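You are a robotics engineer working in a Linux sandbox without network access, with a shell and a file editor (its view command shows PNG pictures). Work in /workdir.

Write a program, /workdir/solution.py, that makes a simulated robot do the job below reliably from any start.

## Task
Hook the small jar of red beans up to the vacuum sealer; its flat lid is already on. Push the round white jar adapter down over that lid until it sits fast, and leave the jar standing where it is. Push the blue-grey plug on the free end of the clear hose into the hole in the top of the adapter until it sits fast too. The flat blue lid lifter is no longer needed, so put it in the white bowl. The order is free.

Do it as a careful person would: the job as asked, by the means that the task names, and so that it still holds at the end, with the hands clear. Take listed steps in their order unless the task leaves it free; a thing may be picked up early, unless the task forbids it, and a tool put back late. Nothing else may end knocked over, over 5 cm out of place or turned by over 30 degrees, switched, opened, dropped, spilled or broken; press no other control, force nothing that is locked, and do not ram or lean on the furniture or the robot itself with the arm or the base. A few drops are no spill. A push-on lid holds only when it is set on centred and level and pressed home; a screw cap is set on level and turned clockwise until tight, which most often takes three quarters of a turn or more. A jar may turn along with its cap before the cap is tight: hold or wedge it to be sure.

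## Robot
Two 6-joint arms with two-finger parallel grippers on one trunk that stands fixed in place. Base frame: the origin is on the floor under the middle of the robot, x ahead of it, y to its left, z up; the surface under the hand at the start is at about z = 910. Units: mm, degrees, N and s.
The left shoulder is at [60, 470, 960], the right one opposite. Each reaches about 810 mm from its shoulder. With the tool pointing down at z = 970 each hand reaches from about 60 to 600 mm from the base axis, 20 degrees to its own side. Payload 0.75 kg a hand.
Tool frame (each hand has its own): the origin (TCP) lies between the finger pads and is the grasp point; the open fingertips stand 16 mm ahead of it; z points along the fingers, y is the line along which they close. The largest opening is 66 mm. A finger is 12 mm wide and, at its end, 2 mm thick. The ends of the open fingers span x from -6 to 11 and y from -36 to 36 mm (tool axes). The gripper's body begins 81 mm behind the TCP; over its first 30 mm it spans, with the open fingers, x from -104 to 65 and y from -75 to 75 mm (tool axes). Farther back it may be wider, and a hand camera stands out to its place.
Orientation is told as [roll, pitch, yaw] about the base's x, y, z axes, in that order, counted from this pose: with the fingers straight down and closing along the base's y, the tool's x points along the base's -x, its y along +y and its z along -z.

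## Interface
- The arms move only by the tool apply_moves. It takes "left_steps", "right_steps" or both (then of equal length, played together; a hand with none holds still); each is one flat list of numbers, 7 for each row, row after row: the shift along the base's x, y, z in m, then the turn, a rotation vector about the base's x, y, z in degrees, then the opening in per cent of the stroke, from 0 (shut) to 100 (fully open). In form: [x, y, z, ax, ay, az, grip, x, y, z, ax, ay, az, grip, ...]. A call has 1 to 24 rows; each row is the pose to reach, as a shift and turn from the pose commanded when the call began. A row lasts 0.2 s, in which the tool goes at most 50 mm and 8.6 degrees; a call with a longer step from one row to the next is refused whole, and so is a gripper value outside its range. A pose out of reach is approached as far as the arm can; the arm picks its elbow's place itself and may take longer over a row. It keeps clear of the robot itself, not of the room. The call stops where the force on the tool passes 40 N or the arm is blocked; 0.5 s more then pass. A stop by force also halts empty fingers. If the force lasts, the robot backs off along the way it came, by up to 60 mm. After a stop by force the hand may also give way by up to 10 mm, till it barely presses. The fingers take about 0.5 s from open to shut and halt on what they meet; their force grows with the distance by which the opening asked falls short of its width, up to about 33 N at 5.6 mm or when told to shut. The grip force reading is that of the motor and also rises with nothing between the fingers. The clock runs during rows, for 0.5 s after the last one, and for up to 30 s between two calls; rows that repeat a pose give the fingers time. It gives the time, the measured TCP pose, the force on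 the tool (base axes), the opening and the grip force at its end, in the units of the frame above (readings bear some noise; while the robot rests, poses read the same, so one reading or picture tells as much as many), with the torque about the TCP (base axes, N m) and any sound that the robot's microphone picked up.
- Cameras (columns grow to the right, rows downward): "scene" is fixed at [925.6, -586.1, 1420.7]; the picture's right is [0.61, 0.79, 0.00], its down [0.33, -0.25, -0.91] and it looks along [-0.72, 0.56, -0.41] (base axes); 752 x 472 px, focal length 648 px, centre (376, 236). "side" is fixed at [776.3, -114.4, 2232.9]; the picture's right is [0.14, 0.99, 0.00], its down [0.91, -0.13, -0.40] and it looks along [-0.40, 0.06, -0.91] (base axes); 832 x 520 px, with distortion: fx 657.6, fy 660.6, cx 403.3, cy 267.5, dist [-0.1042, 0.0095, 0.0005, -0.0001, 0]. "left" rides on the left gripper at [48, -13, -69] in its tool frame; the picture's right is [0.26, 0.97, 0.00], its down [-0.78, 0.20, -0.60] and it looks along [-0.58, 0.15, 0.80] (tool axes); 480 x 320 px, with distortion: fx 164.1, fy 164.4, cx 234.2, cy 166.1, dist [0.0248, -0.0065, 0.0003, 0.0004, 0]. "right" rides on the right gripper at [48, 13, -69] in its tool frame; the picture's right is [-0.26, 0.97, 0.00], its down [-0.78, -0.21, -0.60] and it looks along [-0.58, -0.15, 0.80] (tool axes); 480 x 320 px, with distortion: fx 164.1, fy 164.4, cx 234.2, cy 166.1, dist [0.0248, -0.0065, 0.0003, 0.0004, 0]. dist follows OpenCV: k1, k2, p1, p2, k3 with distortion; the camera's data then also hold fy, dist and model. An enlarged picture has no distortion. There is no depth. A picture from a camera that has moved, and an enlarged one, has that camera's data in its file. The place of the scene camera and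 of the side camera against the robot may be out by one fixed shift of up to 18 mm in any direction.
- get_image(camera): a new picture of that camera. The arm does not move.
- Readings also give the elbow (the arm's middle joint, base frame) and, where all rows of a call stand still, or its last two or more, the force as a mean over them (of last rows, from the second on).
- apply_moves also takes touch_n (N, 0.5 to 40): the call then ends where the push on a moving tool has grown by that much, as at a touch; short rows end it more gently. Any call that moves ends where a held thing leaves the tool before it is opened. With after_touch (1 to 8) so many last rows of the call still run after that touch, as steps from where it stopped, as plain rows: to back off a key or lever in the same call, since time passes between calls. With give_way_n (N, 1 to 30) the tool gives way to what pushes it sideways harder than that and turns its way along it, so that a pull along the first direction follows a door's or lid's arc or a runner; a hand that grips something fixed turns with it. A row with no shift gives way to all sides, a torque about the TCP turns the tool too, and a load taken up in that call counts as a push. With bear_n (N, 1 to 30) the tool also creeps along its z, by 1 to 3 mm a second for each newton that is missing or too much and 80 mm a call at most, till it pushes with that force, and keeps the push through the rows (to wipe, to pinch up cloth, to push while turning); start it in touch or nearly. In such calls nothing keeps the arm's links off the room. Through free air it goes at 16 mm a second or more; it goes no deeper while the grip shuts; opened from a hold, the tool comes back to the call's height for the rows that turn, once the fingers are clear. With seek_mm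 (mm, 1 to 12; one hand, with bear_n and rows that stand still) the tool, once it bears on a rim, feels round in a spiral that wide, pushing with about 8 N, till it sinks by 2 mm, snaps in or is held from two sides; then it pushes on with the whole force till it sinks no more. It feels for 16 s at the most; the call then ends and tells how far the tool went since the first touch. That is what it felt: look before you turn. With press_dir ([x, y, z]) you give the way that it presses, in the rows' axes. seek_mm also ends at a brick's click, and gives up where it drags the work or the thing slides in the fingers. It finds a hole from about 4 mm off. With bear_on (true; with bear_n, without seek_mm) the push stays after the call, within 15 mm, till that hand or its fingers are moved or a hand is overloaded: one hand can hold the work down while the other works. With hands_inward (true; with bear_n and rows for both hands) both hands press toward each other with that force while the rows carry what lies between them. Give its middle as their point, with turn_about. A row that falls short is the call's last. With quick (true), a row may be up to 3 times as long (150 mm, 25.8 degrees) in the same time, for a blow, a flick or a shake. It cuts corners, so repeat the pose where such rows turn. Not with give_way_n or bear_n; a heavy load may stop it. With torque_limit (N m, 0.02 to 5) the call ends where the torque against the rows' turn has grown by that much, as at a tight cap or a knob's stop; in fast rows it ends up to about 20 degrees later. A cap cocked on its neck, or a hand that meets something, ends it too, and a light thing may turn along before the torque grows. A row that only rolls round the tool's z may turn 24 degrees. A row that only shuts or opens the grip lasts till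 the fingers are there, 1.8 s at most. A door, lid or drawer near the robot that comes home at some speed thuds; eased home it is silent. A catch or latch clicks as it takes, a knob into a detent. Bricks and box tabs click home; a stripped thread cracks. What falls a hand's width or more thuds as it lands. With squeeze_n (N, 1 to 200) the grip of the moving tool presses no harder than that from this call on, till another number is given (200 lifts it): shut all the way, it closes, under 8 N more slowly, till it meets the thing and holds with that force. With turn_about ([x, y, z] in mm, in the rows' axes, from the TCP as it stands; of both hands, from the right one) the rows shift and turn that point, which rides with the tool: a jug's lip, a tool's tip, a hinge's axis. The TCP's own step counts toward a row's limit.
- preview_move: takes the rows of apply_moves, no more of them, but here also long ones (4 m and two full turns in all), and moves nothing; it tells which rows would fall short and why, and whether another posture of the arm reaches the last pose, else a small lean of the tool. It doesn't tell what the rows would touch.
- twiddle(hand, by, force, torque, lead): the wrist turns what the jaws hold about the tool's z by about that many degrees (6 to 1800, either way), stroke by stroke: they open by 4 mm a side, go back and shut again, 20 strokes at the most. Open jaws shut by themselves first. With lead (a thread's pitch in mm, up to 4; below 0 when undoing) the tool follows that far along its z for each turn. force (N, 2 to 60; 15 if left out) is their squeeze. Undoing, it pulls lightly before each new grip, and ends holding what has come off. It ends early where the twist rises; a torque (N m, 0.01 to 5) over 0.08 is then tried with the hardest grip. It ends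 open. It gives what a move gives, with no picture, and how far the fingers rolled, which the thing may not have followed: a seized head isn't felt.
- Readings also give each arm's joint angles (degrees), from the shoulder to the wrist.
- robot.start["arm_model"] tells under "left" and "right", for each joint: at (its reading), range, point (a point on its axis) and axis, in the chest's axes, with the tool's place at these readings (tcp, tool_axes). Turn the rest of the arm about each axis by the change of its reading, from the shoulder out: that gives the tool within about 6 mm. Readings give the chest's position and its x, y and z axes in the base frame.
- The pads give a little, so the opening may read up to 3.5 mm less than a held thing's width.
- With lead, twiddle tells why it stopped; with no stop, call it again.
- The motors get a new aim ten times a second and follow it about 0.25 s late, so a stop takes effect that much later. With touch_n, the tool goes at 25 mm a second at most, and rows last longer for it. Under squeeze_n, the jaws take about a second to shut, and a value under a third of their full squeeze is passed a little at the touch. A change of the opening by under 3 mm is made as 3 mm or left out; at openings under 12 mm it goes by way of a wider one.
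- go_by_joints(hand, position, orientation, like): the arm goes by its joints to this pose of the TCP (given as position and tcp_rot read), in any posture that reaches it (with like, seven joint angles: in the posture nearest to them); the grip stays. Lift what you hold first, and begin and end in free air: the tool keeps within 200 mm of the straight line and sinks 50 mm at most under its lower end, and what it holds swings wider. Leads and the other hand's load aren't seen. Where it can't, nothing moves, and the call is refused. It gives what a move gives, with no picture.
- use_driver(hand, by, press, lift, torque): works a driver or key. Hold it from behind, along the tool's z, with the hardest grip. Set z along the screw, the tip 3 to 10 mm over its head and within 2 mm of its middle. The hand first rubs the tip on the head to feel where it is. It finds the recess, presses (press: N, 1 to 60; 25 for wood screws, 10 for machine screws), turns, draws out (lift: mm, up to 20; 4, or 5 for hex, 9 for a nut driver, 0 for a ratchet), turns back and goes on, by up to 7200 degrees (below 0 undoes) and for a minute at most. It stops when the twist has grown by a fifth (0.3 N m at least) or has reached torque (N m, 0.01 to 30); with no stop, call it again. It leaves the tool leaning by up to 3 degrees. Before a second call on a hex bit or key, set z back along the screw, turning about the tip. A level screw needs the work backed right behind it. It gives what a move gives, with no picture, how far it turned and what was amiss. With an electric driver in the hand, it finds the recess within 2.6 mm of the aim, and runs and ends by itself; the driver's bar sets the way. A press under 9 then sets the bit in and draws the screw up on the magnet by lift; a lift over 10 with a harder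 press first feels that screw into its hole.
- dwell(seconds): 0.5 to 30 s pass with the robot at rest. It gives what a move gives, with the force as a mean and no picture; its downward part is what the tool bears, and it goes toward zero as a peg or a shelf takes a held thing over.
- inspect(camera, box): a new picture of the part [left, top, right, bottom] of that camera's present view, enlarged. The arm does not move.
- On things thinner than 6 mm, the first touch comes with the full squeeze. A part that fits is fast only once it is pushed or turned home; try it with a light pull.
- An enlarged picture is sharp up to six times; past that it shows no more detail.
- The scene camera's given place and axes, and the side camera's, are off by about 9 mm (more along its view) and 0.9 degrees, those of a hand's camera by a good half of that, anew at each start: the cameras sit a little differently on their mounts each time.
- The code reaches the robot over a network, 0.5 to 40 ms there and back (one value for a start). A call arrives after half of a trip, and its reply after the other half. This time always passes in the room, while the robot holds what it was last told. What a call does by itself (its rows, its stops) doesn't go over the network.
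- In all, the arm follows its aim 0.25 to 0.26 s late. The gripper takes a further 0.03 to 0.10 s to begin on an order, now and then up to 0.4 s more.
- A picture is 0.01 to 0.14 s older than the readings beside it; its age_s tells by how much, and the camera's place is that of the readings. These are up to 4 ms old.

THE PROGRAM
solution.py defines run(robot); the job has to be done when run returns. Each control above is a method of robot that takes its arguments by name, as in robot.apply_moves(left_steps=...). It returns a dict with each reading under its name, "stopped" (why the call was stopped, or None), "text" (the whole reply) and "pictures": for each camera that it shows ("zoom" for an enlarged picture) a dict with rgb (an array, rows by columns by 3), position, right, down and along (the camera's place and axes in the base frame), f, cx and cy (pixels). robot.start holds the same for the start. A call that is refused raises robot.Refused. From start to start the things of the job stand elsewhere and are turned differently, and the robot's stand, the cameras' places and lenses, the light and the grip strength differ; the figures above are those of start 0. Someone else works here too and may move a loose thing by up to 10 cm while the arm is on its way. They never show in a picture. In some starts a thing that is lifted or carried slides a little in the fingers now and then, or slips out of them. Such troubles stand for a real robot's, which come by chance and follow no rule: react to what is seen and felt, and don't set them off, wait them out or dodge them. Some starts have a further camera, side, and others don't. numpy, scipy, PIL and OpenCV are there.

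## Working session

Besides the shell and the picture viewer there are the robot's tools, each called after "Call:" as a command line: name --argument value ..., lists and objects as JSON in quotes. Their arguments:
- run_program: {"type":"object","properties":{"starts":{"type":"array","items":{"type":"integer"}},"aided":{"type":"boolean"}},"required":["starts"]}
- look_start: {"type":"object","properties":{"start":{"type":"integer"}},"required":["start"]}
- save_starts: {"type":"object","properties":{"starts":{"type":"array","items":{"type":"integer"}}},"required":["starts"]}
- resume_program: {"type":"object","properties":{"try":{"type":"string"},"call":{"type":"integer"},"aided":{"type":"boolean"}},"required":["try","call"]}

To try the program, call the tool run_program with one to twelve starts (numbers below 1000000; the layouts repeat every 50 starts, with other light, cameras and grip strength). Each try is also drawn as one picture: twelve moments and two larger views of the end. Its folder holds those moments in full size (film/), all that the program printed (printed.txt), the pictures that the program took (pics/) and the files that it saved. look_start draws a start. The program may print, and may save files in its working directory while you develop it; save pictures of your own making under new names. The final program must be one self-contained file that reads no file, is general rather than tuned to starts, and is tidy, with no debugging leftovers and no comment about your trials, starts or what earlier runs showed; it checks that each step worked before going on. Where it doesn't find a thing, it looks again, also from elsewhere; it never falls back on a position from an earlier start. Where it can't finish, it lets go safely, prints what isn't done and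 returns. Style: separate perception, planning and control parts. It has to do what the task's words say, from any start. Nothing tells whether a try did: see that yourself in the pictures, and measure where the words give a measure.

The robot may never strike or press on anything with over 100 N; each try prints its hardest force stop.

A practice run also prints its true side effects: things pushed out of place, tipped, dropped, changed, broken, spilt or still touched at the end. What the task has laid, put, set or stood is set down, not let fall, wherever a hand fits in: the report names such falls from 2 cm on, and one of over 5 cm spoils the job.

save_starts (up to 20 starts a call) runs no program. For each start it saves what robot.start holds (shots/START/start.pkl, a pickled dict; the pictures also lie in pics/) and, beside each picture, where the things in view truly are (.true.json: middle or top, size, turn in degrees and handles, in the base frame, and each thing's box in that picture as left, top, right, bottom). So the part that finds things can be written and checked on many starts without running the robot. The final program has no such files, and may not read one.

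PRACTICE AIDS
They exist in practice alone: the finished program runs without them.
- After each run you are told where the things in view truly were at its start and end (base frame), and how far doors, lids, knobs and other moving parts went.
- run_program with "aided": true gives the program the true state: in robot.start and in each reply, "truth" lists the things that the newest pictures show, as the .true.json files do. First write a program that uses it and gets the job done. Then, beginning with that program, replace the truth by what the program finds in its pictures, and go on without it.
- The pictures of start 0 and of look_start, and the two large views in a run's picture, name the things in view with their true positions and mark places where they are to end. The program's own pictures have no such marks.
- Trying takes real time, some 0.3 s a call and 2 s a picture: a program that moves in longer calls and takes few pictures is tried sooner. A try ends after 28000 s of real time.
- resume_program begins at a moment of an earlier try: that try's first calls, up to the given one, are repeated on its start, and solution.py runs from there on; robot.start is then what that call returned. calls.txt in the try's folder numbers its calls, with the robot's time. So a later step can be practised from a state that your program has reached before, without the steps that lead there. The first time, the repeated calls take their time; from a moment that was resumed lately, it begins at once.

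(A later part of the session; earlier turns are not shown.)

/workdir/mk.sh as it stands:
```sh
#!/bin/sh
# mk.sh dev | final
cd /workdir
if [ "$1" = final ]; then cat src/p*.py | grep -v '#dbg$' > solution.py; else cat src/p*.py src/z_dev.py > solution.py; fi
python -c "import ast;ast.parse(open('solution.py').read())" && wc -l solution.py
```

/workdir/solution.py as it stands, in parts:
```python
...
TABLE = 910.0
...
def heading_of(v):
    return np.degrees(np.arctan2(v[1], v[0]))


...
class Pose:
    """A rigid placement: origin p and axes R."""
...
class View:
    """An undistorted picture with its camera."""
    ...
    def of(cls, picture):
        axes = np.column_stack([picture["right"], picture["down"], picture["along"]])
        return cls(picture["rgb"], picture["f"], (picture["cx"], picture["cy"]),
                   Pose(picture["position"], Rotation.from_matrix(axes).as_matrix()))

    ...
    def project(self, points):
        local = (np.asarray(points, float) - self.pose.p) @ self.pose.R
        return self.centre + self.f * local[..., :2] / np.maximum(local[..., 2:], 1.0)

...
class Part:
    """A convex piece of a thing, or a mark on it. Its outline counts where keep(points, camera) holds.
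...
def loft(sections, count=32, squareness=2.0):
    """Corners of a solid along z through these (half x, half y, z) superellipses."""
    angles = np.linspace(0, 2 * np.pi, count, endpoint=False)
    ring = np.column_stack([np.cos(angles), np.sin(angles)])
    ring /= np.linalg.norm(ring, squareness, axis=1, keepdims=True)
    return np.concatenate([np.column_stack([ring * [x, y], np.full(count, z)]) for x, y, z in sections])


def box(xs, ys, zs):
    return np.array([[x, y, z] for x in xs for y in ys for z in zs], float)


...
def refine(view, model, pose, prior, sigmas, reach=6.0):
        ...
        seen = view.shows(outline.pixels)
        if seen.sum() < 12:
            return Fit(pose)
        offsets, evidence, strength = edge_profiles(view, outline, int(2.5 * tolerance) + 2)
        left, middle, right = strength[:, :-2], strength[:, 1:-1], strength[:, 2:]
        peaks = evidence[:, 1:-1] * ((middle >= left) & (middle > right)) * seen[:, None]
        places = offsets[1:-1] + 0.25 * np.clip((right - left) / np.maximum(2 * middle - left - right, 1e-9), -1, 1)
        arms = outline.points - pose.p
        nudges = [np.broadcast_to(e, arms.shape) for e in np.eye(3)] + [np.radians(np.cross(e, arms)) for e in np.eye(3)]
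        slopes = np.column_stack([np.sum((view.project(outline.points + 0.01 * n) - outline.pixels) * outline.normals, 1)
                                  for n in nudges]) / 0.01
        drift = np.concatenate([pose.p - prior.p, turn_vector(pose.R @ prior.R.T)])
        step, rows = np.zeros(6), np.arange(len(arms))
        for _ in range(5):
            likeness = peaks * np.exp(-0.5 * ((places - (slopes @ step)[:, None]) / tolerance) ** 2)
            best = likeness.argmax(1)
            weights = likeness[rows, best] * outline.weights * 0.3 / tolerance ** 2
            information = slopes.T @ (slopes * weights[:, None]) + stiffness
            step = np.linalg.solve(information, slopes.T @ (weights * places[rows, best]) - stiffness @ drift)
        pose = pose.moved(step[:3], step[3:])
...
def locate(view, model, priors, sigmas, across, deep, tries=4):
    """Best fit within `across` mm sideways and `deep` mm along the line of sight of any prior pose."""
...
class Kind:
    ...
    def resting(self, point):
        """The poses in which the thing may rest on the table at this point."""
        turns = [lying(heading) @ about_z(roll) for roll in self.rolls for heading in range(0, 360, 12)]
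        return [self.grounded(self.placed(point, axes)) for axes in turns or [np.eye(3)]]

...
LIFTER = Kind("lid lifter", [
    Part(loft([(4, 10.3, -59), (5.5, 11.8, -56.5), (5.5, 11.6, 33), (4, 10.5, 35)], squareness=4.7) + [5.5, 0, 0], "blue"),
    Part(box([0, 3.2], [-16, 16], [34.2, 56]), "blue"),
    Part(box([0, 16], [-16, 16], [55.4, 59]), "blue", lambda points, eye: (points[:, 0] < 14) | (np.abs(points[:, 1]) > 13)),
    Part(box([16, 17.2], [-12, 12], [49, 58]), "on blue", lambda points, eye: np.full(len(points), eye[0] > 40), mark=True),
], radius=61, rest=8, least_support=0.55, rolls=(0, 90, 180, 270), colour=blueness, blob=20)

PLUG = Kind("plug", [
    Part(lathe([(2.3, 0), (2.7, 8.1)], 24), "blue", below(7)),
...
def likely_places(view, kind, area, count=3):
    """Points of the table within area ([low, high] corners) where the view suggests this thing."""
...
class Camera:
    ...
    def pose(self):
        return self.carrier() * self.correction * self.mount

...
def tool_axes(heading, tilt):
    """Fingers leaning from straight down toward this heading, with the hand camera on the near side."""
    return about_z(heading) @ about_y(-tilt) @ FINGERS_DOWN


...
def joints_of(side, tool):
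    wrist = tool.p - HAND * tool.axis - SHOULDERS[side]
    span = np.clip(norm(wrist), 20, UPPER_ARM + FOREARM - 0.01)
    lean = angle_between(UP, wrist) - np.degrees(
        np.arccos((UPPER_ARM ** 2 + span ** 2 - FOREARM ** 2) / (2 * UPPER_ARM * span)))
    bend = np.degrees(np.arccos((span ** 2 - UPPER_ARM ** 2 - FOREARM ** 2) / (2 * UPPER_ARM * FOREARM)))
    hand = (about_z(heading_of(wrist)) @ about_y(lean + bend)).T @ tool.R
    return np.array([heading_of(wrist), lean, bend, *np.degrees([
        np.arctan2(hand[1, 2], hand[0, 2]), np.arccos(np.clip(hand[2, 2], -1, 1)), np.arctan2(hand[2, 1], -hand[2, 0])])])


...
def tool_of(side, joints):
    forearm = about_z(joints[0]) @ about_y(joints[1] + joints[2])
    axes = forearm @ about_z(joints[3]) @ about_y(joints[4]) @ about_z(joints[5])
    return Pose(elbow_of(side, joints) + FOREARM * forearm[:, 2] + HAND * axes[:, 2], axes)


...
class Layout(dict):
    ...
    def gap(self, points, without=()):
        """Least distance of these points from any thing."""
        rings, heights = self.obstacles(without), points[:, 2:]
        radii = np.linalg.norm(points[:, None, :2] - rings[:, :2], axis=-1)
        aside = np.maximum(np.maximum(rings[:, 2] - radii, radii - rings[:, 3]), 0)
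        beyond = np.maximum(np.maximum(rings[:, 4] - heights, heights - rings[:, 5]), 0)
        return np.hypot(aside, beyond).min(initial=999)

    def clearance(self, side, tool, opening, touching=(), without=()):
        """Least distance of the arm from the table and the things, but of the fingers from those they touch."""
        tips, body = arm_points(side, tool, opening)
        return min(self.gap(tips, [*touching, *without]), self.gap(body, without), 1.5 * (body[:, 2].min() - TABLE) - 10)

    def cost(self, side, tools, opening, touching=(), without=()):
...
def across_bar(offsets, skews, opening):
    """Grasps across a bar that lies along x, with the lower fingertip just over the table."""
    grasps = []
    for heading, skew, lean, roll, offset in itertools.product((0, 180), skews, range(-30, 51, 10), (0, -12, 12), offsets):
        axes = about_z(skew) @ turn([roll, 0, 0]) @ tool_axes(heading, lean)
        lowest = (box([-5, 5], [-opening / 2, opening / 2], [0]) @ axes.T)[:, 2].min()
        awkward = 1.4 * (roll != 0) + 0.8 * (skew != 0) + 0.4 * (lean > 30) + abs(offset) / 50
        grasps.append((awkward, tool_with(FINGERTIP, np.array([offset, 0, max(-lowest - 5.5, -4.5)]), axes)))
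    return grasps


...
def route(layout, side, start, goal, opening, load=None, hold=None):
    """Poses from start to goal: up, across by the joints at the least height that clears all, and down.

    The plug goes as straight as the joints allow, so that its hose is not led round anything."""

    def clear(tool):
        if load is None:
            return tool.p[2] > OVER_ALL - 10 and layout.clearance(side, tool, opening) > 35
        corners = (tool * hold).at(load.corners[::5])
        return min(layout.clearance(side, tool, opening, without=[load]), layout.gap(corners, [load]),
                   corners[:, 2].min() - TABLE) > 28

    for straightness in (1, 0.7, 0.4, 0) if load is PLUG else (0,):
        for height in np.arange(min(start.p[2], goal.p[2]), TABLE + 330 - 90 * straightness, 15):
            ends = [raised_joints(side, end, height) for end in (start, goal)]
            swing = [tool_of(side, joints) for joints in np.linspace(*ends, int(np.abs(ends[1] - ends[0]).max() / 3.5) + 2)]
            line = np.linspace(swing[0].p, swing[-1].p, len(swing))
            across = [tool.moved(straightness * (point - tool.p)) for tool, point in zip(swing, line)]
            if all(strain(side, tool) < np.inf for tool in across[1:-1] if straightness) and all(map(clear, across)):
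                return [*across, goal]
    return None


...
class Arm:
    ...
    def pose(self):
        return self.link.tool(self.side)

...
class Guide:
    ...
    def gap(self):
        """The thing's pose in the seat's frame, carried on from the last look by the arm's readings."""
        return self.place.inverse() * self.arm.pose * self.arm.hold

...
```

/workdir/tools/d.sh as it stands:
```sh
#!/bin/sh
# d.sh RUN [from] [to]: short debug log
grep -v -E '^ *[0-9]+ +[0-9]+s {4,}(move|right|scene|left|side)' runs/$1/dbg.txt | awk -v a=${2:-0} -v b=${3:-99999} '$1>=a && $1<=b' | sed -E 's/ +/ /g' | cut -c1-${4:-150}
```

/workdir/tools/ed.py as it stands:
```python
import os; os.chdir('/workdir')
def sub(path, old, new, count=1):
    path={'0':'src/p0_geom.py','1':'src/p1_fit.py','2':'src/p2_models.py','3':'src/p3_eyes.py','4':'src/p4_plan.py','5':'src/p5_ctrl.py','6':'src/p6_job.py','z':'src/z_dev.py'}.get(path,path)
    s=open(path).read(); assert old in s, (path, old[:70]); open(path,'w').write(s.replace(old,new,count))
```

```bash
cd /workdir && python - <<'EOF'
exec(open('/workdir/tools/ed.py').read())
sub('1', '''        nudges = [np.broadcast_to(e, arms.shape) for e in np.eye(3)] + [np.radians(np.cross(e, arms)) for e in np.eye(3)]
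        slopes = np.column_stack([np.sum((view.project(outline.points + 0.01 * n) - outline.pixels) * outline.normals, 1)
                                  for n in nudges]) / 0.01
''', '''        nudges = [*np.eye(3), *(np.radians(np.cross(axis, arms)) for axis in np.eye(3))]
        motions = [view.project(outline.points + 0.01 * nudge) - outline.pixels for nudge in nudges]
        slopes = np.column_stack([np.sum(motion * outline.normals, 1) for motion in motions]) / 0.01
''')
sub('2', '''    Part(loft([(4, 10.3, -59), (5.5, 11.8, -56.5), (5.5, 11.6, 33), (4, 10.5, 35)], squareness=4.7) + [5.5, 0, 0], "blue"),
''', '''    Part(loft([(4, 10.3, -59), (5.5, 11.8, -56.5), (5.5, 11.6, 33), (4, 10.5, 35)], squareness=4.7) + [5.5, 0, 0],
         "blue"),
''')
sub('2', '''    Part(box([0, 16], [-16, 16], [55.4, 59]), "blue", lambda points, eye: (points[:, 0] < 14) | (np.abs(points[:, 1]) > 13)),
    Part(box([16, 17.2], [-12, 12], [49, 58]), "on blue", lambda points, eye: np.full(len(points), eye[0] > 40), mark=True),
''', '''    Part(box([0, 16], [-16, 16], [55.4, 59]), "blue",
         lambda points, eye: (points[:, 0] < 14) | (np.abs(points[:, 1]) > 13)),
    Part(box([16, 17.2], [-12, 12], [49, 58]), "on blue",
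         lambda points, eye: np.full(len(points), eye[0] > 40), mark=True),
''')
sub('4', '''    return np.array([heading_of(wrist), lean, bend, *np.degrees([
        np.arctan2(hand[1, 2], hand[0, 2]), np.arccos(np.clip(hand[2, 2], -1, 1)), np.arctan2(hand[2, 1], -hand[2, 0])])])
''', '''    turns = np.arctan2(hand[1, 2], hand[0, 2]), np.arccos(hand[2, 2].clip(-1, 1)), np.arctan2(hand[2, 1], -hand[2, 0])
    return np.array([heading_of(wrist), lean, bend, *np.degrees(turns)])
''')
sub('4', '''        return min(self.gap(tips, [*touching, *without]), self.gap(body, without), 1.5 * (body[:, 2].min() - TABLE) - 10)
''', '''        over_table = 1.5 * (body[:, 2].min() - TABLE) - 10
        return min(self.gap(tips, [*touching, *without]), self.gap(body, without), over_table)
''')
sub('4', '''    grasps = []
    for heading, skew, lean, roll, offset in itertools.product((0, 180), skews, range(-30, 51, 10), (0, -12, 12), offsets):
''', '''    grasps, leans = [], range(-30, 51, 10)
    for heading, skew, lean, roll, offset in itertools.product((0, 180), skews, leans, (0, -12, 12), offsets):
''')
sub('4', '''            swing = [tool_of(side, joints) for joints in np.linspace(*ends, int(np.abs(ends[1] - ends[0]).max() / 3.5) + 2)]
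''', '''            count = int(np.abs(ends[1] - ends[0]).max() / 3.5) + 2
            swing = [tool_of(side, joints) for joints in np.linspace(*ends, count)]
''')
EOF
./mk.sh final && python tools/unused.py && awk 'length>120{print FILENAME": "FNR": "length}' solution.py
python - <<'EOF'
import sys,pickle,numpy as np,importlib.util,subprocess,glob
sys.path.insert(0,'/workdir')
import solution as N
src=''.join(open(f).read() for f in sorted(glob.glob('/workdir/src_after026/p*.py')))
src='\n'.join(l for l in src.split('\n') if not l.endswith('#dbg'))
import types; O=types.ModuleType('O'); exec(src,O.__dict__)
st=pickle.load(open('/workdir/shots/3/start.pkl','rb'))
for M in (O,N):
    v=M.View.of(st['pictures']['scene'])
    for kind in (M.BOWL,M.JAR,M.LIFTER):
        p=M.likely_places(v,kind,M.WORK_AREA,1)[0]
        f=M.locate(v,kind.model,kind.resting(p)[:6],[30,30,30,2,2,2],30,30,3)
        print(kind.name,f.pose.p.round(4),round(f.support,5))
    print(M.joints_of('left',M.Pose([400,200,1000],M.tool_axes(-20,30))))
EOF
```

```text
1851 solution.py
unused ['_', '__init__', '__missing__', '__mul__', 'run']
[]
[]
bowl [ 393.9829 -244.2969  898.5883] 0.92819
jar [ 415.024   186.2545 1027.1941] 0.77347
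lid lifter [401.9748 -99.6484 898.1292] 0.91375
[-43.78337391  10.159889    96.89706273  16.20714796  46.25600525
 -32.25360189]
bowl [ 393.9829 -244.2969  898.5883] 0.92819
jar [ 415.024   186.2545 1027.1941] 0.77347
lid lifter [401.9748 -99.6484 898.1292] 0.91375
[-43.78337391  10.159889    96.89706273  16.20714796  46.25600525
 -32.25360189]
```

Call:
run_program --starts '[100,105,123,125,126,131]' --aided false

```text
start 100: the program ran to its end; ended at 321 s after 208 calls; force stops 0; side effects: none; picture: runs/027_start100/film.png
truly, at the start (base frame, mm): sealed bean jar middle [339.0, 194.0, 971.0], turned 20.0 degrees; jar sealer adapter middle [466.0, -4.0, 936.0], turned -3.0 degrees; lid lifter middle [291.0, 25.0, 919.0], turned -163.0 degrees; used dish top [373.0, -207.0, 918.0], turned 115.0 degrees; sealed bean jar lid middle [339.0, 194.0, 1032.0], turned -49.0 degrees; grey hose plug middle [442.0, 339.0, 916.0], turned -78.0 degrees; used dish middle [373.0, -207.0, 944.0], turned 115.0 degrees; spare jar lid middle [545.0, -385.0, 912.0], turned -50.0 degrees; empty pint jar middle [590.0, -600.0, 971.0], turned -80.0 degrees; bent used jar lid middle [525.0, -678.0, 914.0], turned 110.0 degrees; clear hose middle [609.0, 290.0, 956.0]; top right unit drawer middle [457.0, -455.0, 781.0], slid to 0.0 (shut 0.0, open 475.0)
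truly, at the end (base frame, mm): sealed bean jar middle [340.0, 193.0, 971.0], turned 21.0 degrees; jar sealer adapter middle [340.0, 193.0, 1044.0], turned -3.0 degrees; lid lifter middle [374.0, -206.0, 956.0], turned -163.0 degrees; used dish top [374.0, -207.0, 918.0], turned 116.0 degrees; grey hose plug middle [340.0, 193.0, 1077.0], turned 85.0 degrees; sealed bean jar lid middle [340.0, 193.0, 1032.0], turned -48.0 degrees; clear hose middle [541.0, 248.0, 1070.0]; spare jar lid middle [545.0, -385.0, 912.0], turned -50.0 degrees; used dish middle [374.0, -207.0, 944.0], turned 116.0 degrees; empty pint jar middle [590.0, -600.0, 971.0], turned -80.0 degrees; bent used jar lid middle [525.0, -678.0, 914.0], turned 110.0 degrees; screw band middle [685.0, 472.0, 919.0], turned -90.0 degrees; flat jar lid middle [685.0, 472.0, 912.0], turned 70.0 degrees
truly, parts that move: top right unit drawer slides from 0 (shut) to 475 (open) mm: 0 at the start, 0 to 0 on the way, 0 at the end; sealer lid turns from 0 (shut) to 100 (open) degrees: -0 at the start, -0 to -0 on the way, -0 at the end; sealer lock lever turns from 0 (shut) to 75 (open) degrees: 0 at the start, 0 to 0 on the way, -0 at the end; vacuum button slides from 0 (shut) to 2 (open) mm: -0 at the start, -0 to -0 on the way, -0 at the end; kitchen scale tare button slides from 0 (shut) to 2 (open) mm: -0 at the start, -0 to -0 on the way, -0 at the end; right middle cupboard door turns from 0 (shut) to 108 (open) degrees: 0 at the start, 0 to 0 on the way, 0 at the end; seal button slides from 0 (shut) to 2 (open) mm: -0 at the start, -0 to -0 on the way, -0 at the end; stop button slides from 0 (shut) to 2 (open) mm: -0 at the start, -0 to -0 on the way, -0 at the end

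start 105: the program ran to its end; ended at 305 s after 194 calls; force stops 0; side effects: none; picture: runs/027_start105/film.png
truly, at the start (base frame, mm): sealed bean jar middle [375.0, 210.0, 971.0], turned -28.0 degrees; jar sealer adapter middle [370.0, 73.0, 936.0], turned -85.0 degrees; lid lifter middle [264.0, -21.0, 919.0], turned 94.0 degrees; used dish top [483.0, -141.0, 918.0], turned 147.0 degrees; sealed bean jar lid middle [375.0, 210.0, 1032.0], turned -97.0 degrees; grey hose plug middle [442.0, 339.0, 916.0], turned -78.0 degrees; spare jar lid middle [545.0, -385.0, 912.0], turned -50.0 degrees; empty pint jar middle [590.0, -600.0, 971.0], turned -80.0 degrees; bent used jar lid middle [525.0, -678.0, 914.0], turned 110.0 degrees; clear hose middle [609.0, 290.0, 956.0]; top right unit drawer middle [457.0, -455.0, 781.0], slid to 0.0 (shut 0.0, open 475.0); used dish middle [483.0, -141.0, 944.0], turned 147.0 degrees
truly, at the end (base frame, mm): sealed bean jar middle [376.0, 209.0, 971.0], turned -27.0 degrees; jar sealer adapter middle [376.0, 209.0, 1044.0], turned -84.0 degrees; lid lifter middle [484.0, -140.0, 957.0], turned 63.0 degrees; used dish top [483.0, -139.0, 918.0], turned 145.0 degrees; grey hose plug middle [376.0, 210.0, 1077.0], turned 72.0 degrees; sealed bean jar lid middle [376.0, 209.0, 1032.0], turned -96.0 degrees; clear hose middle [563.0, 253.0, 1067.0]; spare jar lid middle [545.0, -385.0, 912.0], turned -50.0 degrees; empty pint jar middle [590.0, -600.0, 971.0], turned -80.0 degrees; bent used jar lid middle [525.0, -678.0, 914.0], turned 110.0 degrees; used dish middle [483.0, -139.0, 944.0], turned 145.0 degrees; screw band middle [685.0, 472.0, 919.0], turned -90.0 degrees
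truly, parts that move: top right unit drawer slides from 0 (shut) to 475 (open) mm: 0 at the start, 0 to 0 on the way, 0 at the end; sealer lock lever turns from 0 (shut) to 75 (open) degrees: 0 at the start, 0 to 0 on the way, -0 at the end; stop button slides from 0 (shut) to 2 (open) mm: -0 at the start, -0 to -0 on the way, -0 at the end; seal button slides from 0 (shut) to 2 (open) mm: -0 at the start, -0 to -0 on the way, -0 at the end; vacuum button slides from 0 (shut) to 2 (open) mm: -0 at the start, -0 to -0 on the way, -0 at the end; sealer lid turns from 0 (shut) to 100 (open) degrees: -0 at the start, -0 to -0 on the way, -0 at the end

start 123: the program ran to its end; ended at 371 s after 238 calls; force stops 0; side effects: none; picture: runs/027_start123/film.png
truly, at the start (base frame, mm): sealed bean jar middle [325.0, 98.0, 971.0], turned 20.0 degrees; jar sealer adapter middle [465.0, 121.0, 936.0], turned -28.0 degrees; lid lifter middle [321.0, -46.0, 919.0], turned 172.0 degrees; used dish top [354.0, -192.0, 918.0], turned -127.0 degrees; sealed bean jar lid middle [325.0, 98.0, 1032.0], turned -50.0 degrees; grey hose plug middle [442.0, 339.0, 916.0], turned -78.0 degrees; used dish middle [354.0, -192.0, 944.0], turned -127.0 degrees; spare jar lid middle [545.0, -385.0, 912.0], turned -50.0 degrees; empty pint jar middle [590.0, -600.0, 971.0], turned -80.0 degrees; clear hose middle [609.0, 290.0, 956.0]; bent used jar lid middle [525.0, -678.0, 914.0], turned 110.0 degrees; top right unit drawer middle [457.0, -455.0, 781.0], slid to 0.0 (shut 0.0, open 475.0)
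truly, at the end (base frame, mm): sealed bean jar middle [325.0, 97.0, 971.0], turned 20.0 degrees; jar sealer adapter middle [326.0, 97.0, 1044.0], turned -28.0 degrees; lid lifter middle [358.0, -190.0, 956.0], turned 172.0 degrees; used dish top [357.0, -191.0, 918.0], turned -128.0 degrees; spare jar lid middle [545.0, -385.0, 912.0], turned -50.0 degrees; used dish middle [357.0, -191.0, 944.0], turned -128.0 degrees; clear hose middle [525.0, 193.0, 1066.0]; empty pint jar middle [590.0, -600.0, 971.0], turned -80.0 degrees; grey hose plug middle [326.0, 98.0, 1077.0], turned 74.0 degrees; bent used jar lid middle [525.0, -678.0, 914.0], turned 110.0 degrees; sealed bean jar lid middle [326.0, 97.0, 1032.0], turned -48.0 degrees; screw band middle [685.0, 472.0, 919.0], turned -90.0 degrees
truly, parts that move: top right unit drawer slides from 0 (shut) to 475 (open) mm: 0 at the start, 0 to 0 on the way, 0 at the end; sealer lid turns from 0 (shut) to 100 (open) degrees: -0 at the start, -0 to -0 on the way, -0 at the end; sealer lock lever turns from 0 (shut) to 75 (open) degrees: 0 at the start, 0 to 0 on the way, 0 at the end; vacuum button slides from 0 (shut) to 2 (open) mm: -0 at the start, -0 to -0 on the way, -0 at the end; stop button slides from 0 (shut) to 2 (open) mm: -0 at the start, -0 to -0 on the way, -0 at the end; seal button slides from 0 (shut) to 2 (open) mm: -0 at the start, -0 to -0 on the way, -0 at the end; right middle cupboard door turns from 0 (shut) to 108 (open) degrees: 0 at the start, 0 to 0 on the way, 0 at the end

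start 125: the program ran to its end; ended at 306 s after 197 calls; force stops 0; side effects: none; picture: runs/027_start125/film.png
truly, at the start (base frame, mm): sealed bean jar middle [329.0, 37.0, 971.0], turned 22.0 degrees; jar sealer adapter middle [462.0, 55.0, 936.0], turned -98.0 degrees; lid lifter middle [302.0, -95.0, 919.0], turned -148.0 degrees; used dish top [321.0, -268.0, 918.0], turned 131.0 degrees; sealed bean jar lid middle [329.0, 37.0, 1032.0], turned -48.0 degrees; used dish middle [321.0, -268.0, 944.0], turned 131.0 degrees; grey hose plug middle [442.0, 239.0, 916.0], turned -78.0 degrees; clear hose middle [609.0, 190.0, 956.0]
truly, at the end (base frame, mm): sealed bean jar middle [329.0, 36.0, 971.0], turned 22.0 degrees; jar sealer adapter middle [329.0, 36.0, 1044.0], turned -100.0 degrees; lid lifter middle [322.0, -270.0, 956.0], turned -147.0 degrees; used dish top [321.0, -269.0, 918.0], turned 130.0 degrees; used dish middle [321.0, -269.0, 944.0], turned 130.0 degrees; spare jar lid middle [545.0, -485.0, 912.0], turned -50.0 degrees; kitchen scale tare button middle [464.0, 725.0, 929.0], slid to -0.0 (shut 0.0, open 2.0); empty pint jar middle [590.0, -700.0, 971.0], turned -80.0 degrees; dehydrator timer dial middle [661.0, 675.0, 1020.0], turned to 0.0 degrees (shut 0.0, open 270.0); clear hose middle [532.0, 115.0, 1069.0]; grey hose plug middle [329.0, 36.0, 1077.0], turned 74.0 degrees; bent used jar lid middle [525.0, -778.0, 914.0], turned 110.0 degrees
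truly, parts that move: kitchen scale tare button slides from 0 (shut) to 2 (open) mm: -0 at the start, -0 to -0 on the way, -0 at the end; dehydrator timer dial turns from 0 (shut) to 270 (open) degrees: 0 at the start, 0 to 0 on the way, 0 at the end; top right unit drawer slides from 0 (shut) to 475 (open) mm: 0 at the start, 0 to 0 on the way, 0 at the end; sealer lid turns from 0 (shut) to 100 (open) degrees: -0 at the start, -0 to -0 on the way, -0 at the end; sealer lock lever turns from 0 (shut) to 75 (open) degrees: 0 at the start, 0 to 0 on the way, 0 at the end; right middle cupboard door turns from 0 (shut) to 108 (open) degrees: 0 at the start, 0 to 0 on the way, 0 at the end

start 126: the program ran to its end; ended at 650 s after 362 calls; force stops 1, the hardest at 40 N; side effects: none; picture: runs/027_start126/film.png
truly, at the start (base frame, mm): sealed bean jar middle [400.0, 4.0, 971.0], turned -106.0 degrees; jar sealer adapter middle [484.0, -134.0, 936.0], turned 178.0 degrees; lid lifter middle [308.0, -4.0, 919.0], turned -88.0 degrees; used dish top [307.0, -356.0, 918.0], turned -24.0 degrees; sealed bean jar lid middle [400.0, 4.0, 1032.0], turned -176.0 degrees; used dish middle [307.0, -356.0, 944.0], turned -24.0 degrees; grey hose plug middle [442.0, 239.0, 916.0], turned -78.0 degrees; clear hose middle [609.0, 190.0, 956.0]
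truly, at the end (base frame, mm): sealed bean jar middle [399.0, 1.0, 971.0], turned -104.0 degrees; jar sealer adapter middle [399.0, 1.0, 1044.0], turned 173.0 degrees; lid lifter middle [307.0, -356.0, 956.0], turned -89.0 degrees; used dish top [308.0, -356.0, 918.0], turned -23.0 degrees; used dish middle [308.0, -356.0, 944.0], turned -23.0 degrees; spare jar lid middle [545.0, -485.0, 912.0], turned -50.0 degrees; empty pint jar middle [590.0, -700.0, 971.0], turned -80.0 degrees; dehydrator timer dial middle [661.0, 675.0, 1020.0], turned to 0.0 degrees (shut 0.0, open 270.0)
truly, parts that move: dehydrator timer dial turns from 0 (shut) to 270 (open) degrees: 0 at the start, 0 to 0 on the way, 0 at the end; top right unit drawer slides from 0 (shut) to 475 (open) mm: 0 at the start, 0 to 0 on the way, 0 at the end; sealer lock lever turns from 0 (shut) to 75 (open) degrees: 0 at the start, 0 to 0 on the way, -0 at the end; sealer lid turns from 0 (shut) to 100 (open) degrees: -0 at the start, -0 to -0 on the way, -0 at the end; stop button slides from 0 (shut) to 2 (open) mm: -0 at the start, -0 to -0 on the way, -0 at the end; seal button slides from 0 (shut) to 2 (open) mm: -0 at the start, -0 to -0 on the way, -0 at the end; vacuum button slides from 0 (shut) to 2 (open) mm: -0 at the start, -0 to -0 on the way, -0 at the end; right middle cupboard door turns from 0 (shut) to 108 (open) degrees: 0 at the start, 0 to 0 on the way, 0 at the end
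Trouble: the left arm was stopped in row 20 (left hand): the arm was blocked (forearm on something outside); the commanded pose is now the measured one
Trouble: the right arm was stopped in row 6 (right hand): the force on the tool passed its limit at 40 N (the readings are from after the stop); the commanded pose is now the measured one

start 131: the program ran to its end; ended at 357 s after 220 calls; force stops 0; side effects: none; picture: runs/027_start131/film.png
truly, at the start (base frame, mm): sealed bean jar middle [375.0, 202.0, 971.0], turned -18.0 degrees; jar sealer adapter middle [367.0, 71.0, 936.0], turned 9.0 degrees; lid lifter middle [434.0, -36.0, 919.0], turned 163.0 degrees; used dish top [440.0, -229.0, 918.0], turned -34.0 degrees; sealed bean jar lid middle [375.0, 202.0, 1032.0], turned -88.0 degrees; grey hose plug middle [442.0, 339.0, 916.0], turned -78.0 degrees; used dish middle [440.0, -229.0, 944.0], turned -34.0 degrees; spare jar lid middle [545.0, -385.0, 912.0], turned -50.0 degrees; empty pint jar middle [590.0, -600.0, 971.0], turned -80.0 degrees; bent used jar lid middle [525.0, -678.0, 914.0], turned 110.0 degrees; clear hose middle [609.0, 290.0, 956.0]
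truly, at the end (base frame, mm): sealed bean jar middle [375.0, 201.0, 971.0], turned -18.0 degrees; jar sealer adapter middle [375.0, 201.0, 1044.0], turned 8.0 degrees; lid lifter middle [440.0, -230.0, 957.0], turned 163.0 degrees; used dish top [440.0, -229.0, 918.0], turned -34.0 degrees; grey hose plug middle [375.0, 202.0, 1077.0], turned 77.0 degrees; sealed bean jar lid middle [375.0, 201.0, 1032.0], turned -86.0 degrees; clear hose middle [562.0, 252.0, 1068.0]; spare jar lid middle [545.0, -385.0, 912.0], turned -50.0 degrees; used dish middle [440.0, -229.0, 944.0], turned -34.0 degrees; empty pint jar middle [590.0, -600.0, 971.0], turned -80.0 degrees; bent used jar lid middle [525.0, -678.0, 914.0], turned 110.0 degrees; screw band middle [685.0, 472.0, 919.0], turned -90.0 degrees
truly, parts that move: sealer lock lever turns from 0 (shut) to 75 (open) degrees: 0 at the start, 0 to 0 on the way, -0 at the end; sealer lid turns from 0 (shut) to 100 (open) degrees: -0 at the start, -0 to -0 on the way, -0 at the end; stop button slides from 0 (shut) to 2 (open) mm: -0 at the start, -0 to -0 on the way, -0 at the end; seal button slides from 0 (shut) to 2 (open) mm: -0 at the start, -0 to -0 on the way, -0 at the end; vacuum button slides from 0 (shut) to 2 (open) mm: -0 at the start, -0 to -0 on the way, -0 at the end
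```

View /workdir/runs/027_start126/film.png

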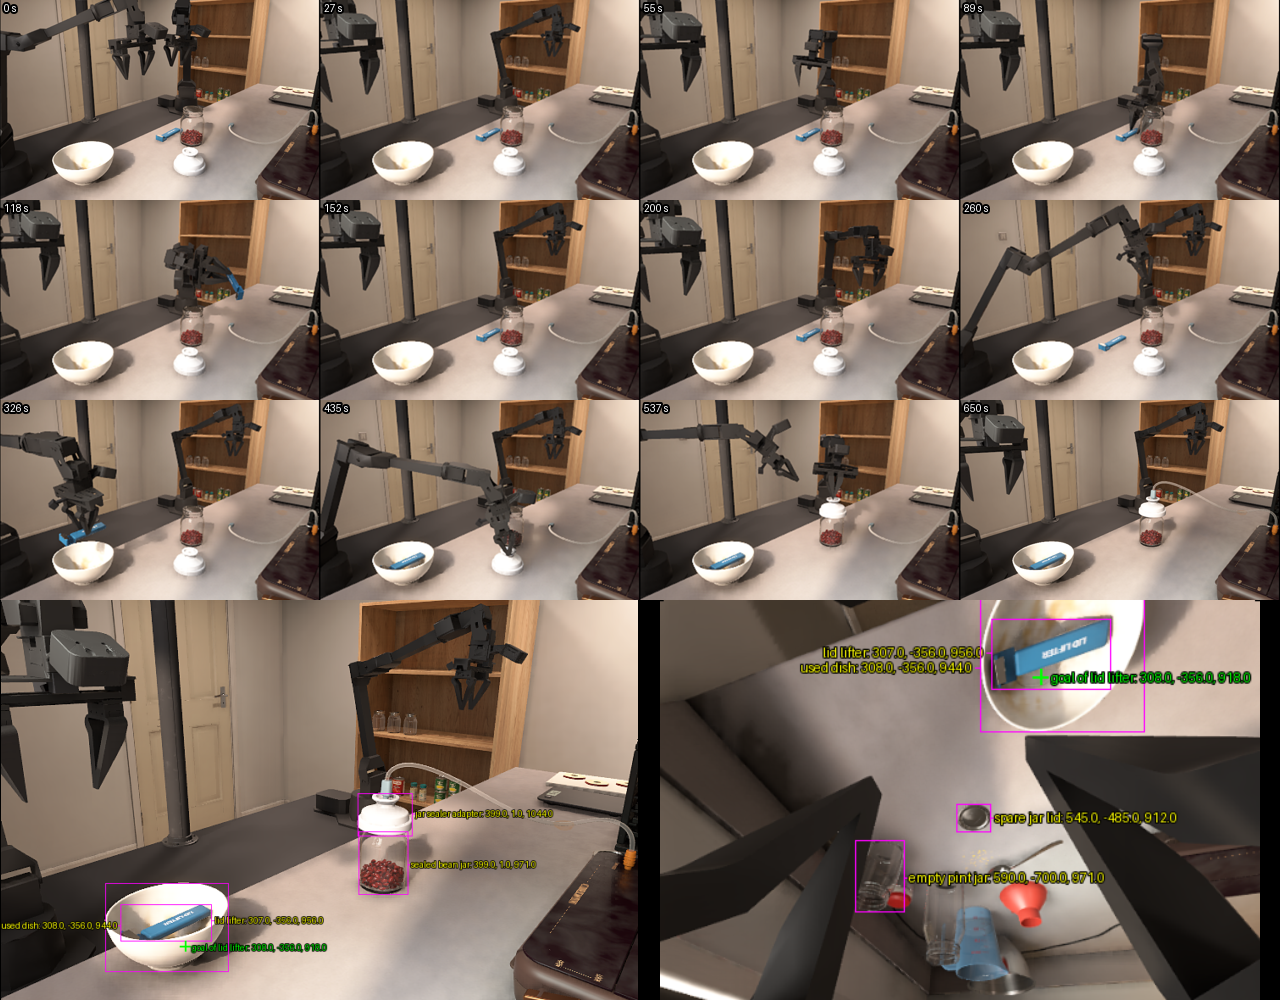

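```bash
cd /workdir; ls runs/027_start126 runs/027_start126/film; cat runs/027_start126/printed.txt; head -c 3000 runs/027_start126/calls.txt; grep -n -i "stop\|block" runs/027_start126/calls.txt | cut -c1-300
```

```text
runs/027_start126:
calls.txt
film
film.png
pics
printed.txt
solution.py

runs/027_start126/film:
00_0s.png
01_27s.png
02_55s.png
03_89s.png
04_118s.png
05_152s.png
06_200s.png
07_260s.png
08_326s.png
09_435s.png
10_537s.png
11_650s.png
Trouble: the left arm was stopped in row 20 (left hand): the arm was blocked (forearm on something outside); the commanded pose is now the measured one
Trouble: the right arm was stopped in row 6 (right hand): the force on the tool passed its limit at 40 N (the readings are from after the stop); the commanded pose is now the measured one
1 0.1 s inspect
2 0.4 s inspect
3 1.5 s apply_moves
4 2.2 s apply_moves
5 3.0 s apply_moves
6 3.7 s apply_moves
7 4.9 s apply_moves
8 9.7 s apply_moves
9 13.8 s apply_moves
10 13.8 s inspect
11 14.7 s inspect
12 15.1 s inspect
13 16.0 s inspect
14 16.5 s inspect
15 16.6 s inspect
16 17.0 s inspect
17 17.1 s inspect
18 20.2 s inspect
19 20.2 s inspect
20 23.7 s inspect
21 27.1 s inspect
22 34.2 s apply_moves
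23 34.2 s inspect
24 38.9 s apply_moves
25 39.0 s inspect
26 42.7 s apply_moves
27 42.7 s inspect
28 48.9 s apply_moves
29 49.9 s apply_moves
30 54.9 s apply_moves
31 54.9 s inspect
32 58.8 s inspect
33 64.2 s apply_moves
34 64.3 s inspect
35 65.7 s inspect
36 70.6 s apply_moves
37 76.0 s apply_moves
38 76.1 s inspect
39 79.3 s apply_moves
40 79.4 s inspect
41 83.0 s apply_moves
42 83.0 s inspect
43 84.4 s apply_moves
44 84.4 s inspect
45 85.7 s apply_moves
46 87.1 s apply_moves
47 88.8 s apply_moves
48 90.2 s apply_moves
49 91.5 s apply_moves
50 92.7 s apply_moves
51 98.3 s apply_moves
52 103.6 s apply_moves
53 108.1 s apply_moves
54 110.0 s apply_moves
55 111.1 s apply_moves
56 112.3 s apply_moves
57 117.8 s apply_moves
58 123.1 s apply_moves
59 126.9 s apply_moves
60 126.9 s inspect
61 128.7 s apply_moves
62 130.2 s apply_moves
63 131.6 s apply_moves
64 133.7 s apply_moves
65 139.1 s apply_moves
66 141.2 s apply_moves
67 141.3 s inspect
68 142.3 s inspect
69 142.7 s inspect
70 143.7 s inspect
71 144.2 s inspect
72 144.3 s inspect
73 144.8 s inspect
74 144.8 s inspect
75 148.4 s inspect
76 152.0 s inspect
77 152.1 s inspect
78 155.7 s inspect
79 159.0 s inspect
80 166.4 s apply_moves
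81 166.4 s inspect
82 171.2 s apply_moves
83 171.2 s inspect
84 175.7 s apply_moves
85 175.8 s inspect
86 181.4 s apply_moves
87 181.5 s inspect
88 182.2 s inspect
89 184.8 s apply_moves
90 189.6 s apply_moves
91 190.9 s apply_moves
92 190.9 s inspect
93 194.8 s inspect
94 200.2 s apply_moves
95 200.3 s inspect
96 201.8 s inspect
97 206.7 s apply_moves
98 211.8 s apply_moves
99 212.8 s apply_moves
100 212.8 s inspect
101 216.1 s apply_moves
102 216.1 s inspect
103 220.1 s apply_moves
104 220.1 s inspect
105 221.7 s apply_moves
106 227.1 s apply_moves
107 228.9 s apply_moves
108 228.9 s inspect
109 229.8 s inspect
110 230.3 s inspect
111 231.3 s inspect
112 231.9 s inspect
113 232.0 s inspect
114 232.5 s inspect
115 232.6 s inspect
116 237.9 s inspect
117 238.0 s inspect
118 243.1 s inspect
119 250.2 s apply_moves
120 250.3 s inspect
121 255.0 s apply_moves
122 255.0 s inspect
123 259.7 s apply_moves
124 259.8 s inspect
125 265.3 s apply_moves
126 265.3 s inspect
127 266.1 s inspect
128 270.1 s apply_moves
129 275.5 s apply_moves
130 277.2 s apply_moves
131 278.6 s apply_moves
132 278.6 s inspect
133 282.1 s inspect
134 289.1 s apply_moves
135 289.1 s inspect
136 290.6 s inspect
137 297.1 s apply_moves
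138 298.5 s apply_moves
139 303.5 s apply_moves
140 303.5 s inspect
141 306.6 s apply_moves
142 307.6 s apply_moves
143 307.6 s inspect
144 310.8 s apply_moves
145
```

```bash
cd /workdir && ./mk.sh dev
```

```text
1940 solution.py
```

Call:
run_program --starts '[126]' --aided true

```text
start 126: the program ran to its end; ended at 434 s after 270 calls; force stops 0; side effects: none; picture: runs/028_start126/film.png
truly, at the start (base frame, mm): sealed bean jar middle [400.0, 4.0, 971.0], turned -106.0 degrees; jar sealer adapter middle [484.0, -134.0, 936.0], turned 178.0 degrees; lid lifter middle [308.0, -4.0, 919.0], turned -88.0 degrees; used dish top [307.0, -356.0, 918.0], turned -24.0 degrees; sealed bean jar lid middle [400.0, 4.0, 1032.0], turned -176.0 degrees; used dish middle [307.0, -356.0, 944.0], turned -24.0 degrees; grey hose plug middle [442.0, 239.0, 916.0], turned -78.0 degrees; clear hose middle [609.0, 190.0, 956.0]
truly, at the end (base frame, mm): sealed bean jar middle [401.0, 4.0, 971.0], turned -106.0 degrees; jar sealer adapter middle [401.0, 4.0, 1044.0], turned 178.0 degrees; lid lifter middle [309.0, -358.0, 957.0], turned -93.0 degrees; used dish top [307.0, -355.0, 918.0], turned -24.0 degrees; used dish middle [307.0, -355.0, 944.0], turned -24.0 degrees; spare jar lid middle [545.0, -485.0, 912.0], turned -50.0 degrees; empty pint jar middle [590.0, -700.0, 971.0], turned -80.0 degrees; dehydrator timer dial middle [661.0, 675.0, 1020.0], turned to 0.0 degrees (shut 0.0, open 270.0)
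truly, parts that move: dehydrator timer dial turns from 0 (shut) to 270 (open) degrees: 0 at the start, 0 to 0 on the way, 0 at the end; top right unit drawer slides from 0 (shut) to 475 (open) mm: 0 at the start, 0 to 0 on the way, 0 at the end; sealer lock lever turns from 0 (shut) to 75 (open) degrees: 0 at the start, 0 to 0 on the way, -0 at the end; sealer lid turns from 0 (shut) to 100 (open) degrees: -0 at the start, -0 to -0 on the way, -0 at the end; stop button slides from 0 (shut) to 2 (open) mm: -0 at the start, -0 to -0 on the way, -0 at the end; seal button slides from 0 (shut) to 2 (open) mm: -0 at the start, -0 to -0 on the way, -0 at the end; vacuum button slides from 0 (shut) to 2 (open) mm: -0 at the start, -0 to -0 on the way, -0 at the end; right middle cupboard door turns from 0 (shut) to 108 (open) degrees: 0 at the start, 0 to 0 on the way, 0 at the end
270  434s END cpu 94
```

```bash
cd /workdir && cat > solution.py <<'EOF'
def run(robot):
    print(robot.start["text"])
    for camera in ("scene", "left", "right"):
        robot.get_image(camera=camera)
EOF
tools/d.sh 028_start126 0 120 | cut -c1-220 | head -70
```

```text
 1 0s mount left [-4. 4.4 6.3] sup 0.87
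 2 0s mount right [-5.2 -0.5 6.5] sup 0.87
 11 14s glimpse bowl [ 302.8 -366.5 944. ] err [ -4.2 -10.5 0. ] tilt 0.6 
 13 14s glimpse adapter [ 478.2 -144.7 936. ] err [ -5.8 -10.7 0. ] tilt 1.1 
 15 14s glimpse jar [ 398. -12.2 1033. ] err [ -2. -16.2 0. ] tilt 0.8 
 17 14s glimpse lid lifter [285.5 3.8 918.9] err [-22.5 7.8 -0.1] head -89 pitch -0 roll -0 
 21 14s glimpse plug [434.9 223.7 916.2] err [ -7.1 -15.3 0.2] head -81 pitch 1 roll 1 
 23 34s slant right [ 1.7 -8. 0. ]
 23 34s check right bowl [ 318. -352.8 942.7] err [11. 3.2 -1.3] tilt 0.0 sup 0.74 seen 0.85
 25 39s slant right [ 1.6 -6.4 0. ]
 25 39s check right adapter [ 489.5 -136.6 933.6] err [ 5.5 -2.6 -2.4] tilt 1.7 sup 0.82 seen 1.00
 27 43s slant right [ 1.5 -4.7 0. ]
 27 43s check right jar [ 402.4 -7.4 1021.1] err [ 2.4 -11.4 -11.9] tilt 0.4 sup 0.83 seen 1.00
 32 56s check left lid lifter [325.7 6.1 906.8] err [ 17.7 10.1 -12.2] head -94 pitch -2 roll -0 sup 0.85 seen 1.00
 35 65s check left plug [448.7 257.4 914.1] err [ 6.7 18.4 -1.9] head -85 pitch -6 roll 4 sup 0.98 seen 1.00
 35 65s take lid lifter left final False cost 4.2 [-47. 30. 92. -48. 39. 79.]
 38 77s standoff 110 lid lifter [298.2 2.9 895.1] err [ -9.8 6.9 -23.9] head -94 pitch -3 roll 4 sup 0.87 seen 1.00
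 40 80s standoff 110 lid lifter [297.7 -0.7 894.9] err [-10.3 3.3 -24.1] head -95 pitch 0 roll -177 sup 0.89 seen 1.00
 44 86s NOT WHERE PLANNED
 48 94s glimpse bowl [ 302.9 -366.5 944. ] err [ -4.1 -10.5 0. ] tilt 0.5 
 50 94s glimpse adapter [ 478.3 -144.8 936. ] err [ -5.7 -10.8 0. ] tilt 1.2 
 52 94s glimpse jar [ 397.8 -11.9 1033. ] err [ -2.2 -15.9 0. ] tilt 0.8 
 54 94s glimpse lid lifter [249.9 -89.1 919. ] err [-21.1 3.9 0. ] head -89 pitch -0 roll -1 
 57 94s glimpse plug [432. 230.9 916.2] err [-10. -8.1 0.2] head -81 pitch 1 roll 1 
 59 115s slant right [ 1.6 -6.4 0. ]
 59 115s check right bowl [ 313.2 -356.2 942.6] err [ 6.2 -0.2 -1.4] tilt 1.9 sup 0.75 seen 0.86
 61 119s slant right [ 1.5 -4.7 0. ]
 61 119s check right adapter [ 486.2 -139.4 931.1] err [ 2.2 -5.4 -4.9] tilt 0.1 sup 0.80 seen 1.00
 63 124s slant right [ 1.6 -6.4 0. ]
 63 124s check right jar [ 404.8 -3.7 1018.6] err [ 4.8 -7.7 -14.4] tilt 1.8 sup 0.79 seen 1.00
 70 140s check left lid lifter [291.1 -85.5 905. ] err [ 20.1 7.5 -14. ] head -94 pitch 1 roll 2 sup 0.88 seen 1.00
 73 150s check left plug [447.9 256.6 913.6] err [ 5.9 17.6 -2.4] head -86 pitch -4 roll 5 sup 0.97 seen 1.00
 74 157s take lid lifter right final True cost 1.0 [ 57. 28. 85. 6. 58. -31.]
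 77 163s standoff 110 lid lifter [ 280.8 -101.3 908.1] err [ 9.8 -8.3 -10.9] head -87 pitch -1 roll -165 sup 0.85 seen 0.80
 81 168s standoff 45 lid lifter [ 278.7 -102.3 905. ] err [ 7.7 -9.3 -14. ] head -87 pitch -6 roll 177 sup 0.73 seen 0.84
 85 171s standoff 16 lid lifter [ 277.9 -103.2 904.7] err [ 6.9 -10.2 -14.3] head -86 pitch -6 roll 177 sup 0.69 seen 0.77
 89 176s bear 2 [ 278.8 -102.3 925.4] [0.1, -3.5, 11.7] snaps 0 None ja[400 4 971] t0 ad[ 484 -134 936] t0 pl[442 239 916] t90 li[271 -93 919] t0 bo[ 
 89 176s miss [-0.5 0.8 5.5]
 90 178s width 22.9
 93 184s carried lid lifter [ 17. -6. 98. 12. 85. -78.]
 95 185s bowl bowl [ 311.8 -360.9 940.5] err [ 4.8 -4.9 -3.5] tilt 2.4 sup 0.70 seen 0.39
 97 187s bowl bowl [ 309.9 -361.5 941.3] err [ 2.9 -5.5 -2.7] tilt 5.0 sup 0.71 seen 0.32
 98 187s hold lid lifter [ 4.6 0. 17.2] moved [-9.5 -0.8 4. ] turned [-0.6 -2.4 0.1] sup 0.63 seen 0.79
101 191s lowered li[ 309 -367 964] t3 bo[ 309 -361 949] t9
104 194s released li[ 309 -358 957] t13 bo[ 307 -355 944] t0
108 206s slant right [ 1.7 -5.5 0. ]
108 206s check right bowl [ 308.8 -357. 944.4] err [ 1.8 -2. 0.4] tilt 0.3 sup 0.74 seen 0.76
109 206s blue share [-0.09, -0.04, 0.62, 0.75, 0.78]
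109 206s take adapter right final False cost 0.0 [39. 36. 66. -4. 59. 10.]
112 211s standoff 110 adapter [ 487.3 -138.7 932.4] err [ 3.3 -4.7 -3.6] tilt 1.2 sup 0.85 seen 1.00
114 213s standoff 45 adapter [ 487.3 -140.1 931.6] err [ 3.3 -6.1 -4.4] tilt 1.1 sup 0.87 seen 1.00
118 216s standoff 16 adapter [ 487.1 -140.8 930.8] err [ 3.1 -6.8 -5.2] tilt 0.9 sup 0.83 seen 0.94
120 219s miss [-2.9 -0.5 -4.3]
```

Call:
resume_program --try "027_start126" --call 53 --aided true

```text
start 126: the program ran to its end; ended at 108 s after 3 calls; force stops 0; side effects: lid lifter is still touched; picture: runs/029_start126/film.png
truly, at the start (base frame, mm): sealed bean jar middle [400.0, 4.0, 971.0], turned -106.0 degrees; jar sealer adapter middle [484.0, -134.0, 936.0], turned 178.0 degrees; lid lifter middle [308.0, -4.0, 919.0], turned -88.0 degrees; used dish top [307.0, -356.0, 918.0], turned -24.0 degrees; sealed bean jar lid middle [400.0, 4.0, 1032.0], turned -176.0 degrees; used dish middle [307.0, -356.0, 944.0], turned -24.0 degrees; grey hose plug middle [442.0, 239.0, 916.0], turned -78.0 degrees; clear hose middle [609.0, 190.0, 956.0]
truly, at the end (base frame, mm): sealed bean jar middle [400.0, 4.0, 971.0], turned -106.0 degrees; jar sealer adapter middle [484.0, -134.0, 936.0], turned 178.0 degrees; lid lifter middle [374.0, -156.0, 1082.0], turned -47.0 degrees; used dish top [307.0, -356.0, 918.0], turned -24.0 degrees; sealed bean jar lid middle [400.0, 4.0, 1032.0], turned -176.0 degrees; used dish middle [307.0, -356.0, 944.0], turned -24.0 degrees; spare jar lid middle [545.0, -485.0, 912.0], turned -50.0 degrees; sealer lock lever middle [722.0, -182.0, 952.0], turned to 0.0 degrees (shut 0.0, open 75.0); grey hose plug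 middle [442.0, 239.0, 916.0], turned -78.0 degrees; empty pint jar middle [590.0, -700.0, 971.0], turned -80.0 degrees; sealer lid middle [720.0, 44.0, 963.0], turned to -0.0 degrees (shut 0.0, open 100.0); clear hose middle [609.0, 190.0, 956.0]
truly, parts that move: dehydrator timer dial turns from 0 (shut) to 270 (open) degrees: 0 at the start, 0 to 0 on the way, 0 at the end; sealer lock lever turns from 0 (shut) to 75 (open) degrees: 0 at the start, 0 to 0 on the way, 0 at the end; sealer lid turns from 0 (shut) to 100 (open) degrees: -0 at the start, -0 to -0 on the way, -0 at the end; stop button slides from 0 (shut) to 2 (open) mm: -0 at the start, -0 to -0 on the way, -0 at the end; seal button slides from 0 (shut) to 2 (open) mm: -0 at the start, -0 to -0 on the way, -0 at the end; vacuum button slides from 0 (shut) to 2 (open) mm: -0 at the start, -0 to -0 on the way, -0 at the end; right middle cupboard door turns from 0 (shut) to 108 (open) degrees: 0 at the start, 0 to 0 on the way, 0 at the end
time_s: 108.1
left_position: [334.6, -144.9, 1076.8]
left_tcp_rot: [175.9, 43.7, -50.4]
left_ft_force: [-0.2, -3.6, -2.1]
left_wrist_torque: [-0.35, -0.03, 0.18]
left_opening: 22.9
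left_finger_force: 33.0
left_joint angles: [71.3, 56.6, 0.0, 61.8, -161.4, 78.4, -19.6]
left_elbow: [150.9, 202.1, 1075.0]
right_position: [313.7, -470.9, 1179.9]
right_tcp_rot: [-1.4, 5.3, -0.1]
right_ft_force: [3.1, -0.7, 5.1]
right_wrist_torque: [0.01, 0.15, 0.02]
right_opening: 65.9
right_finger_force: 0.1
right_joint angles: [0.9, -12.3, 0.0, 80.2, -1.5, 117.5, 0.2]
right_elbow: [54.0, -470.0, 1266.0]
left joints allow a turn about the tool's z of: [150.0, -190.0]
the left forearm leant on something, up to 31 N
chest position: [0.0, -0.0, 959.8]
chest axes: [[1.0, 0.0, 0.0], [0.0, 1.0, 0.0], [0.0, 0.0, 1.0]]
hardest press of base, trunk or arm so far: 31 N
stops so far: 1
stopped in row 20 (left hand): the arm was blocked (forearm on something outside); the commanded pose is now the measured one
```

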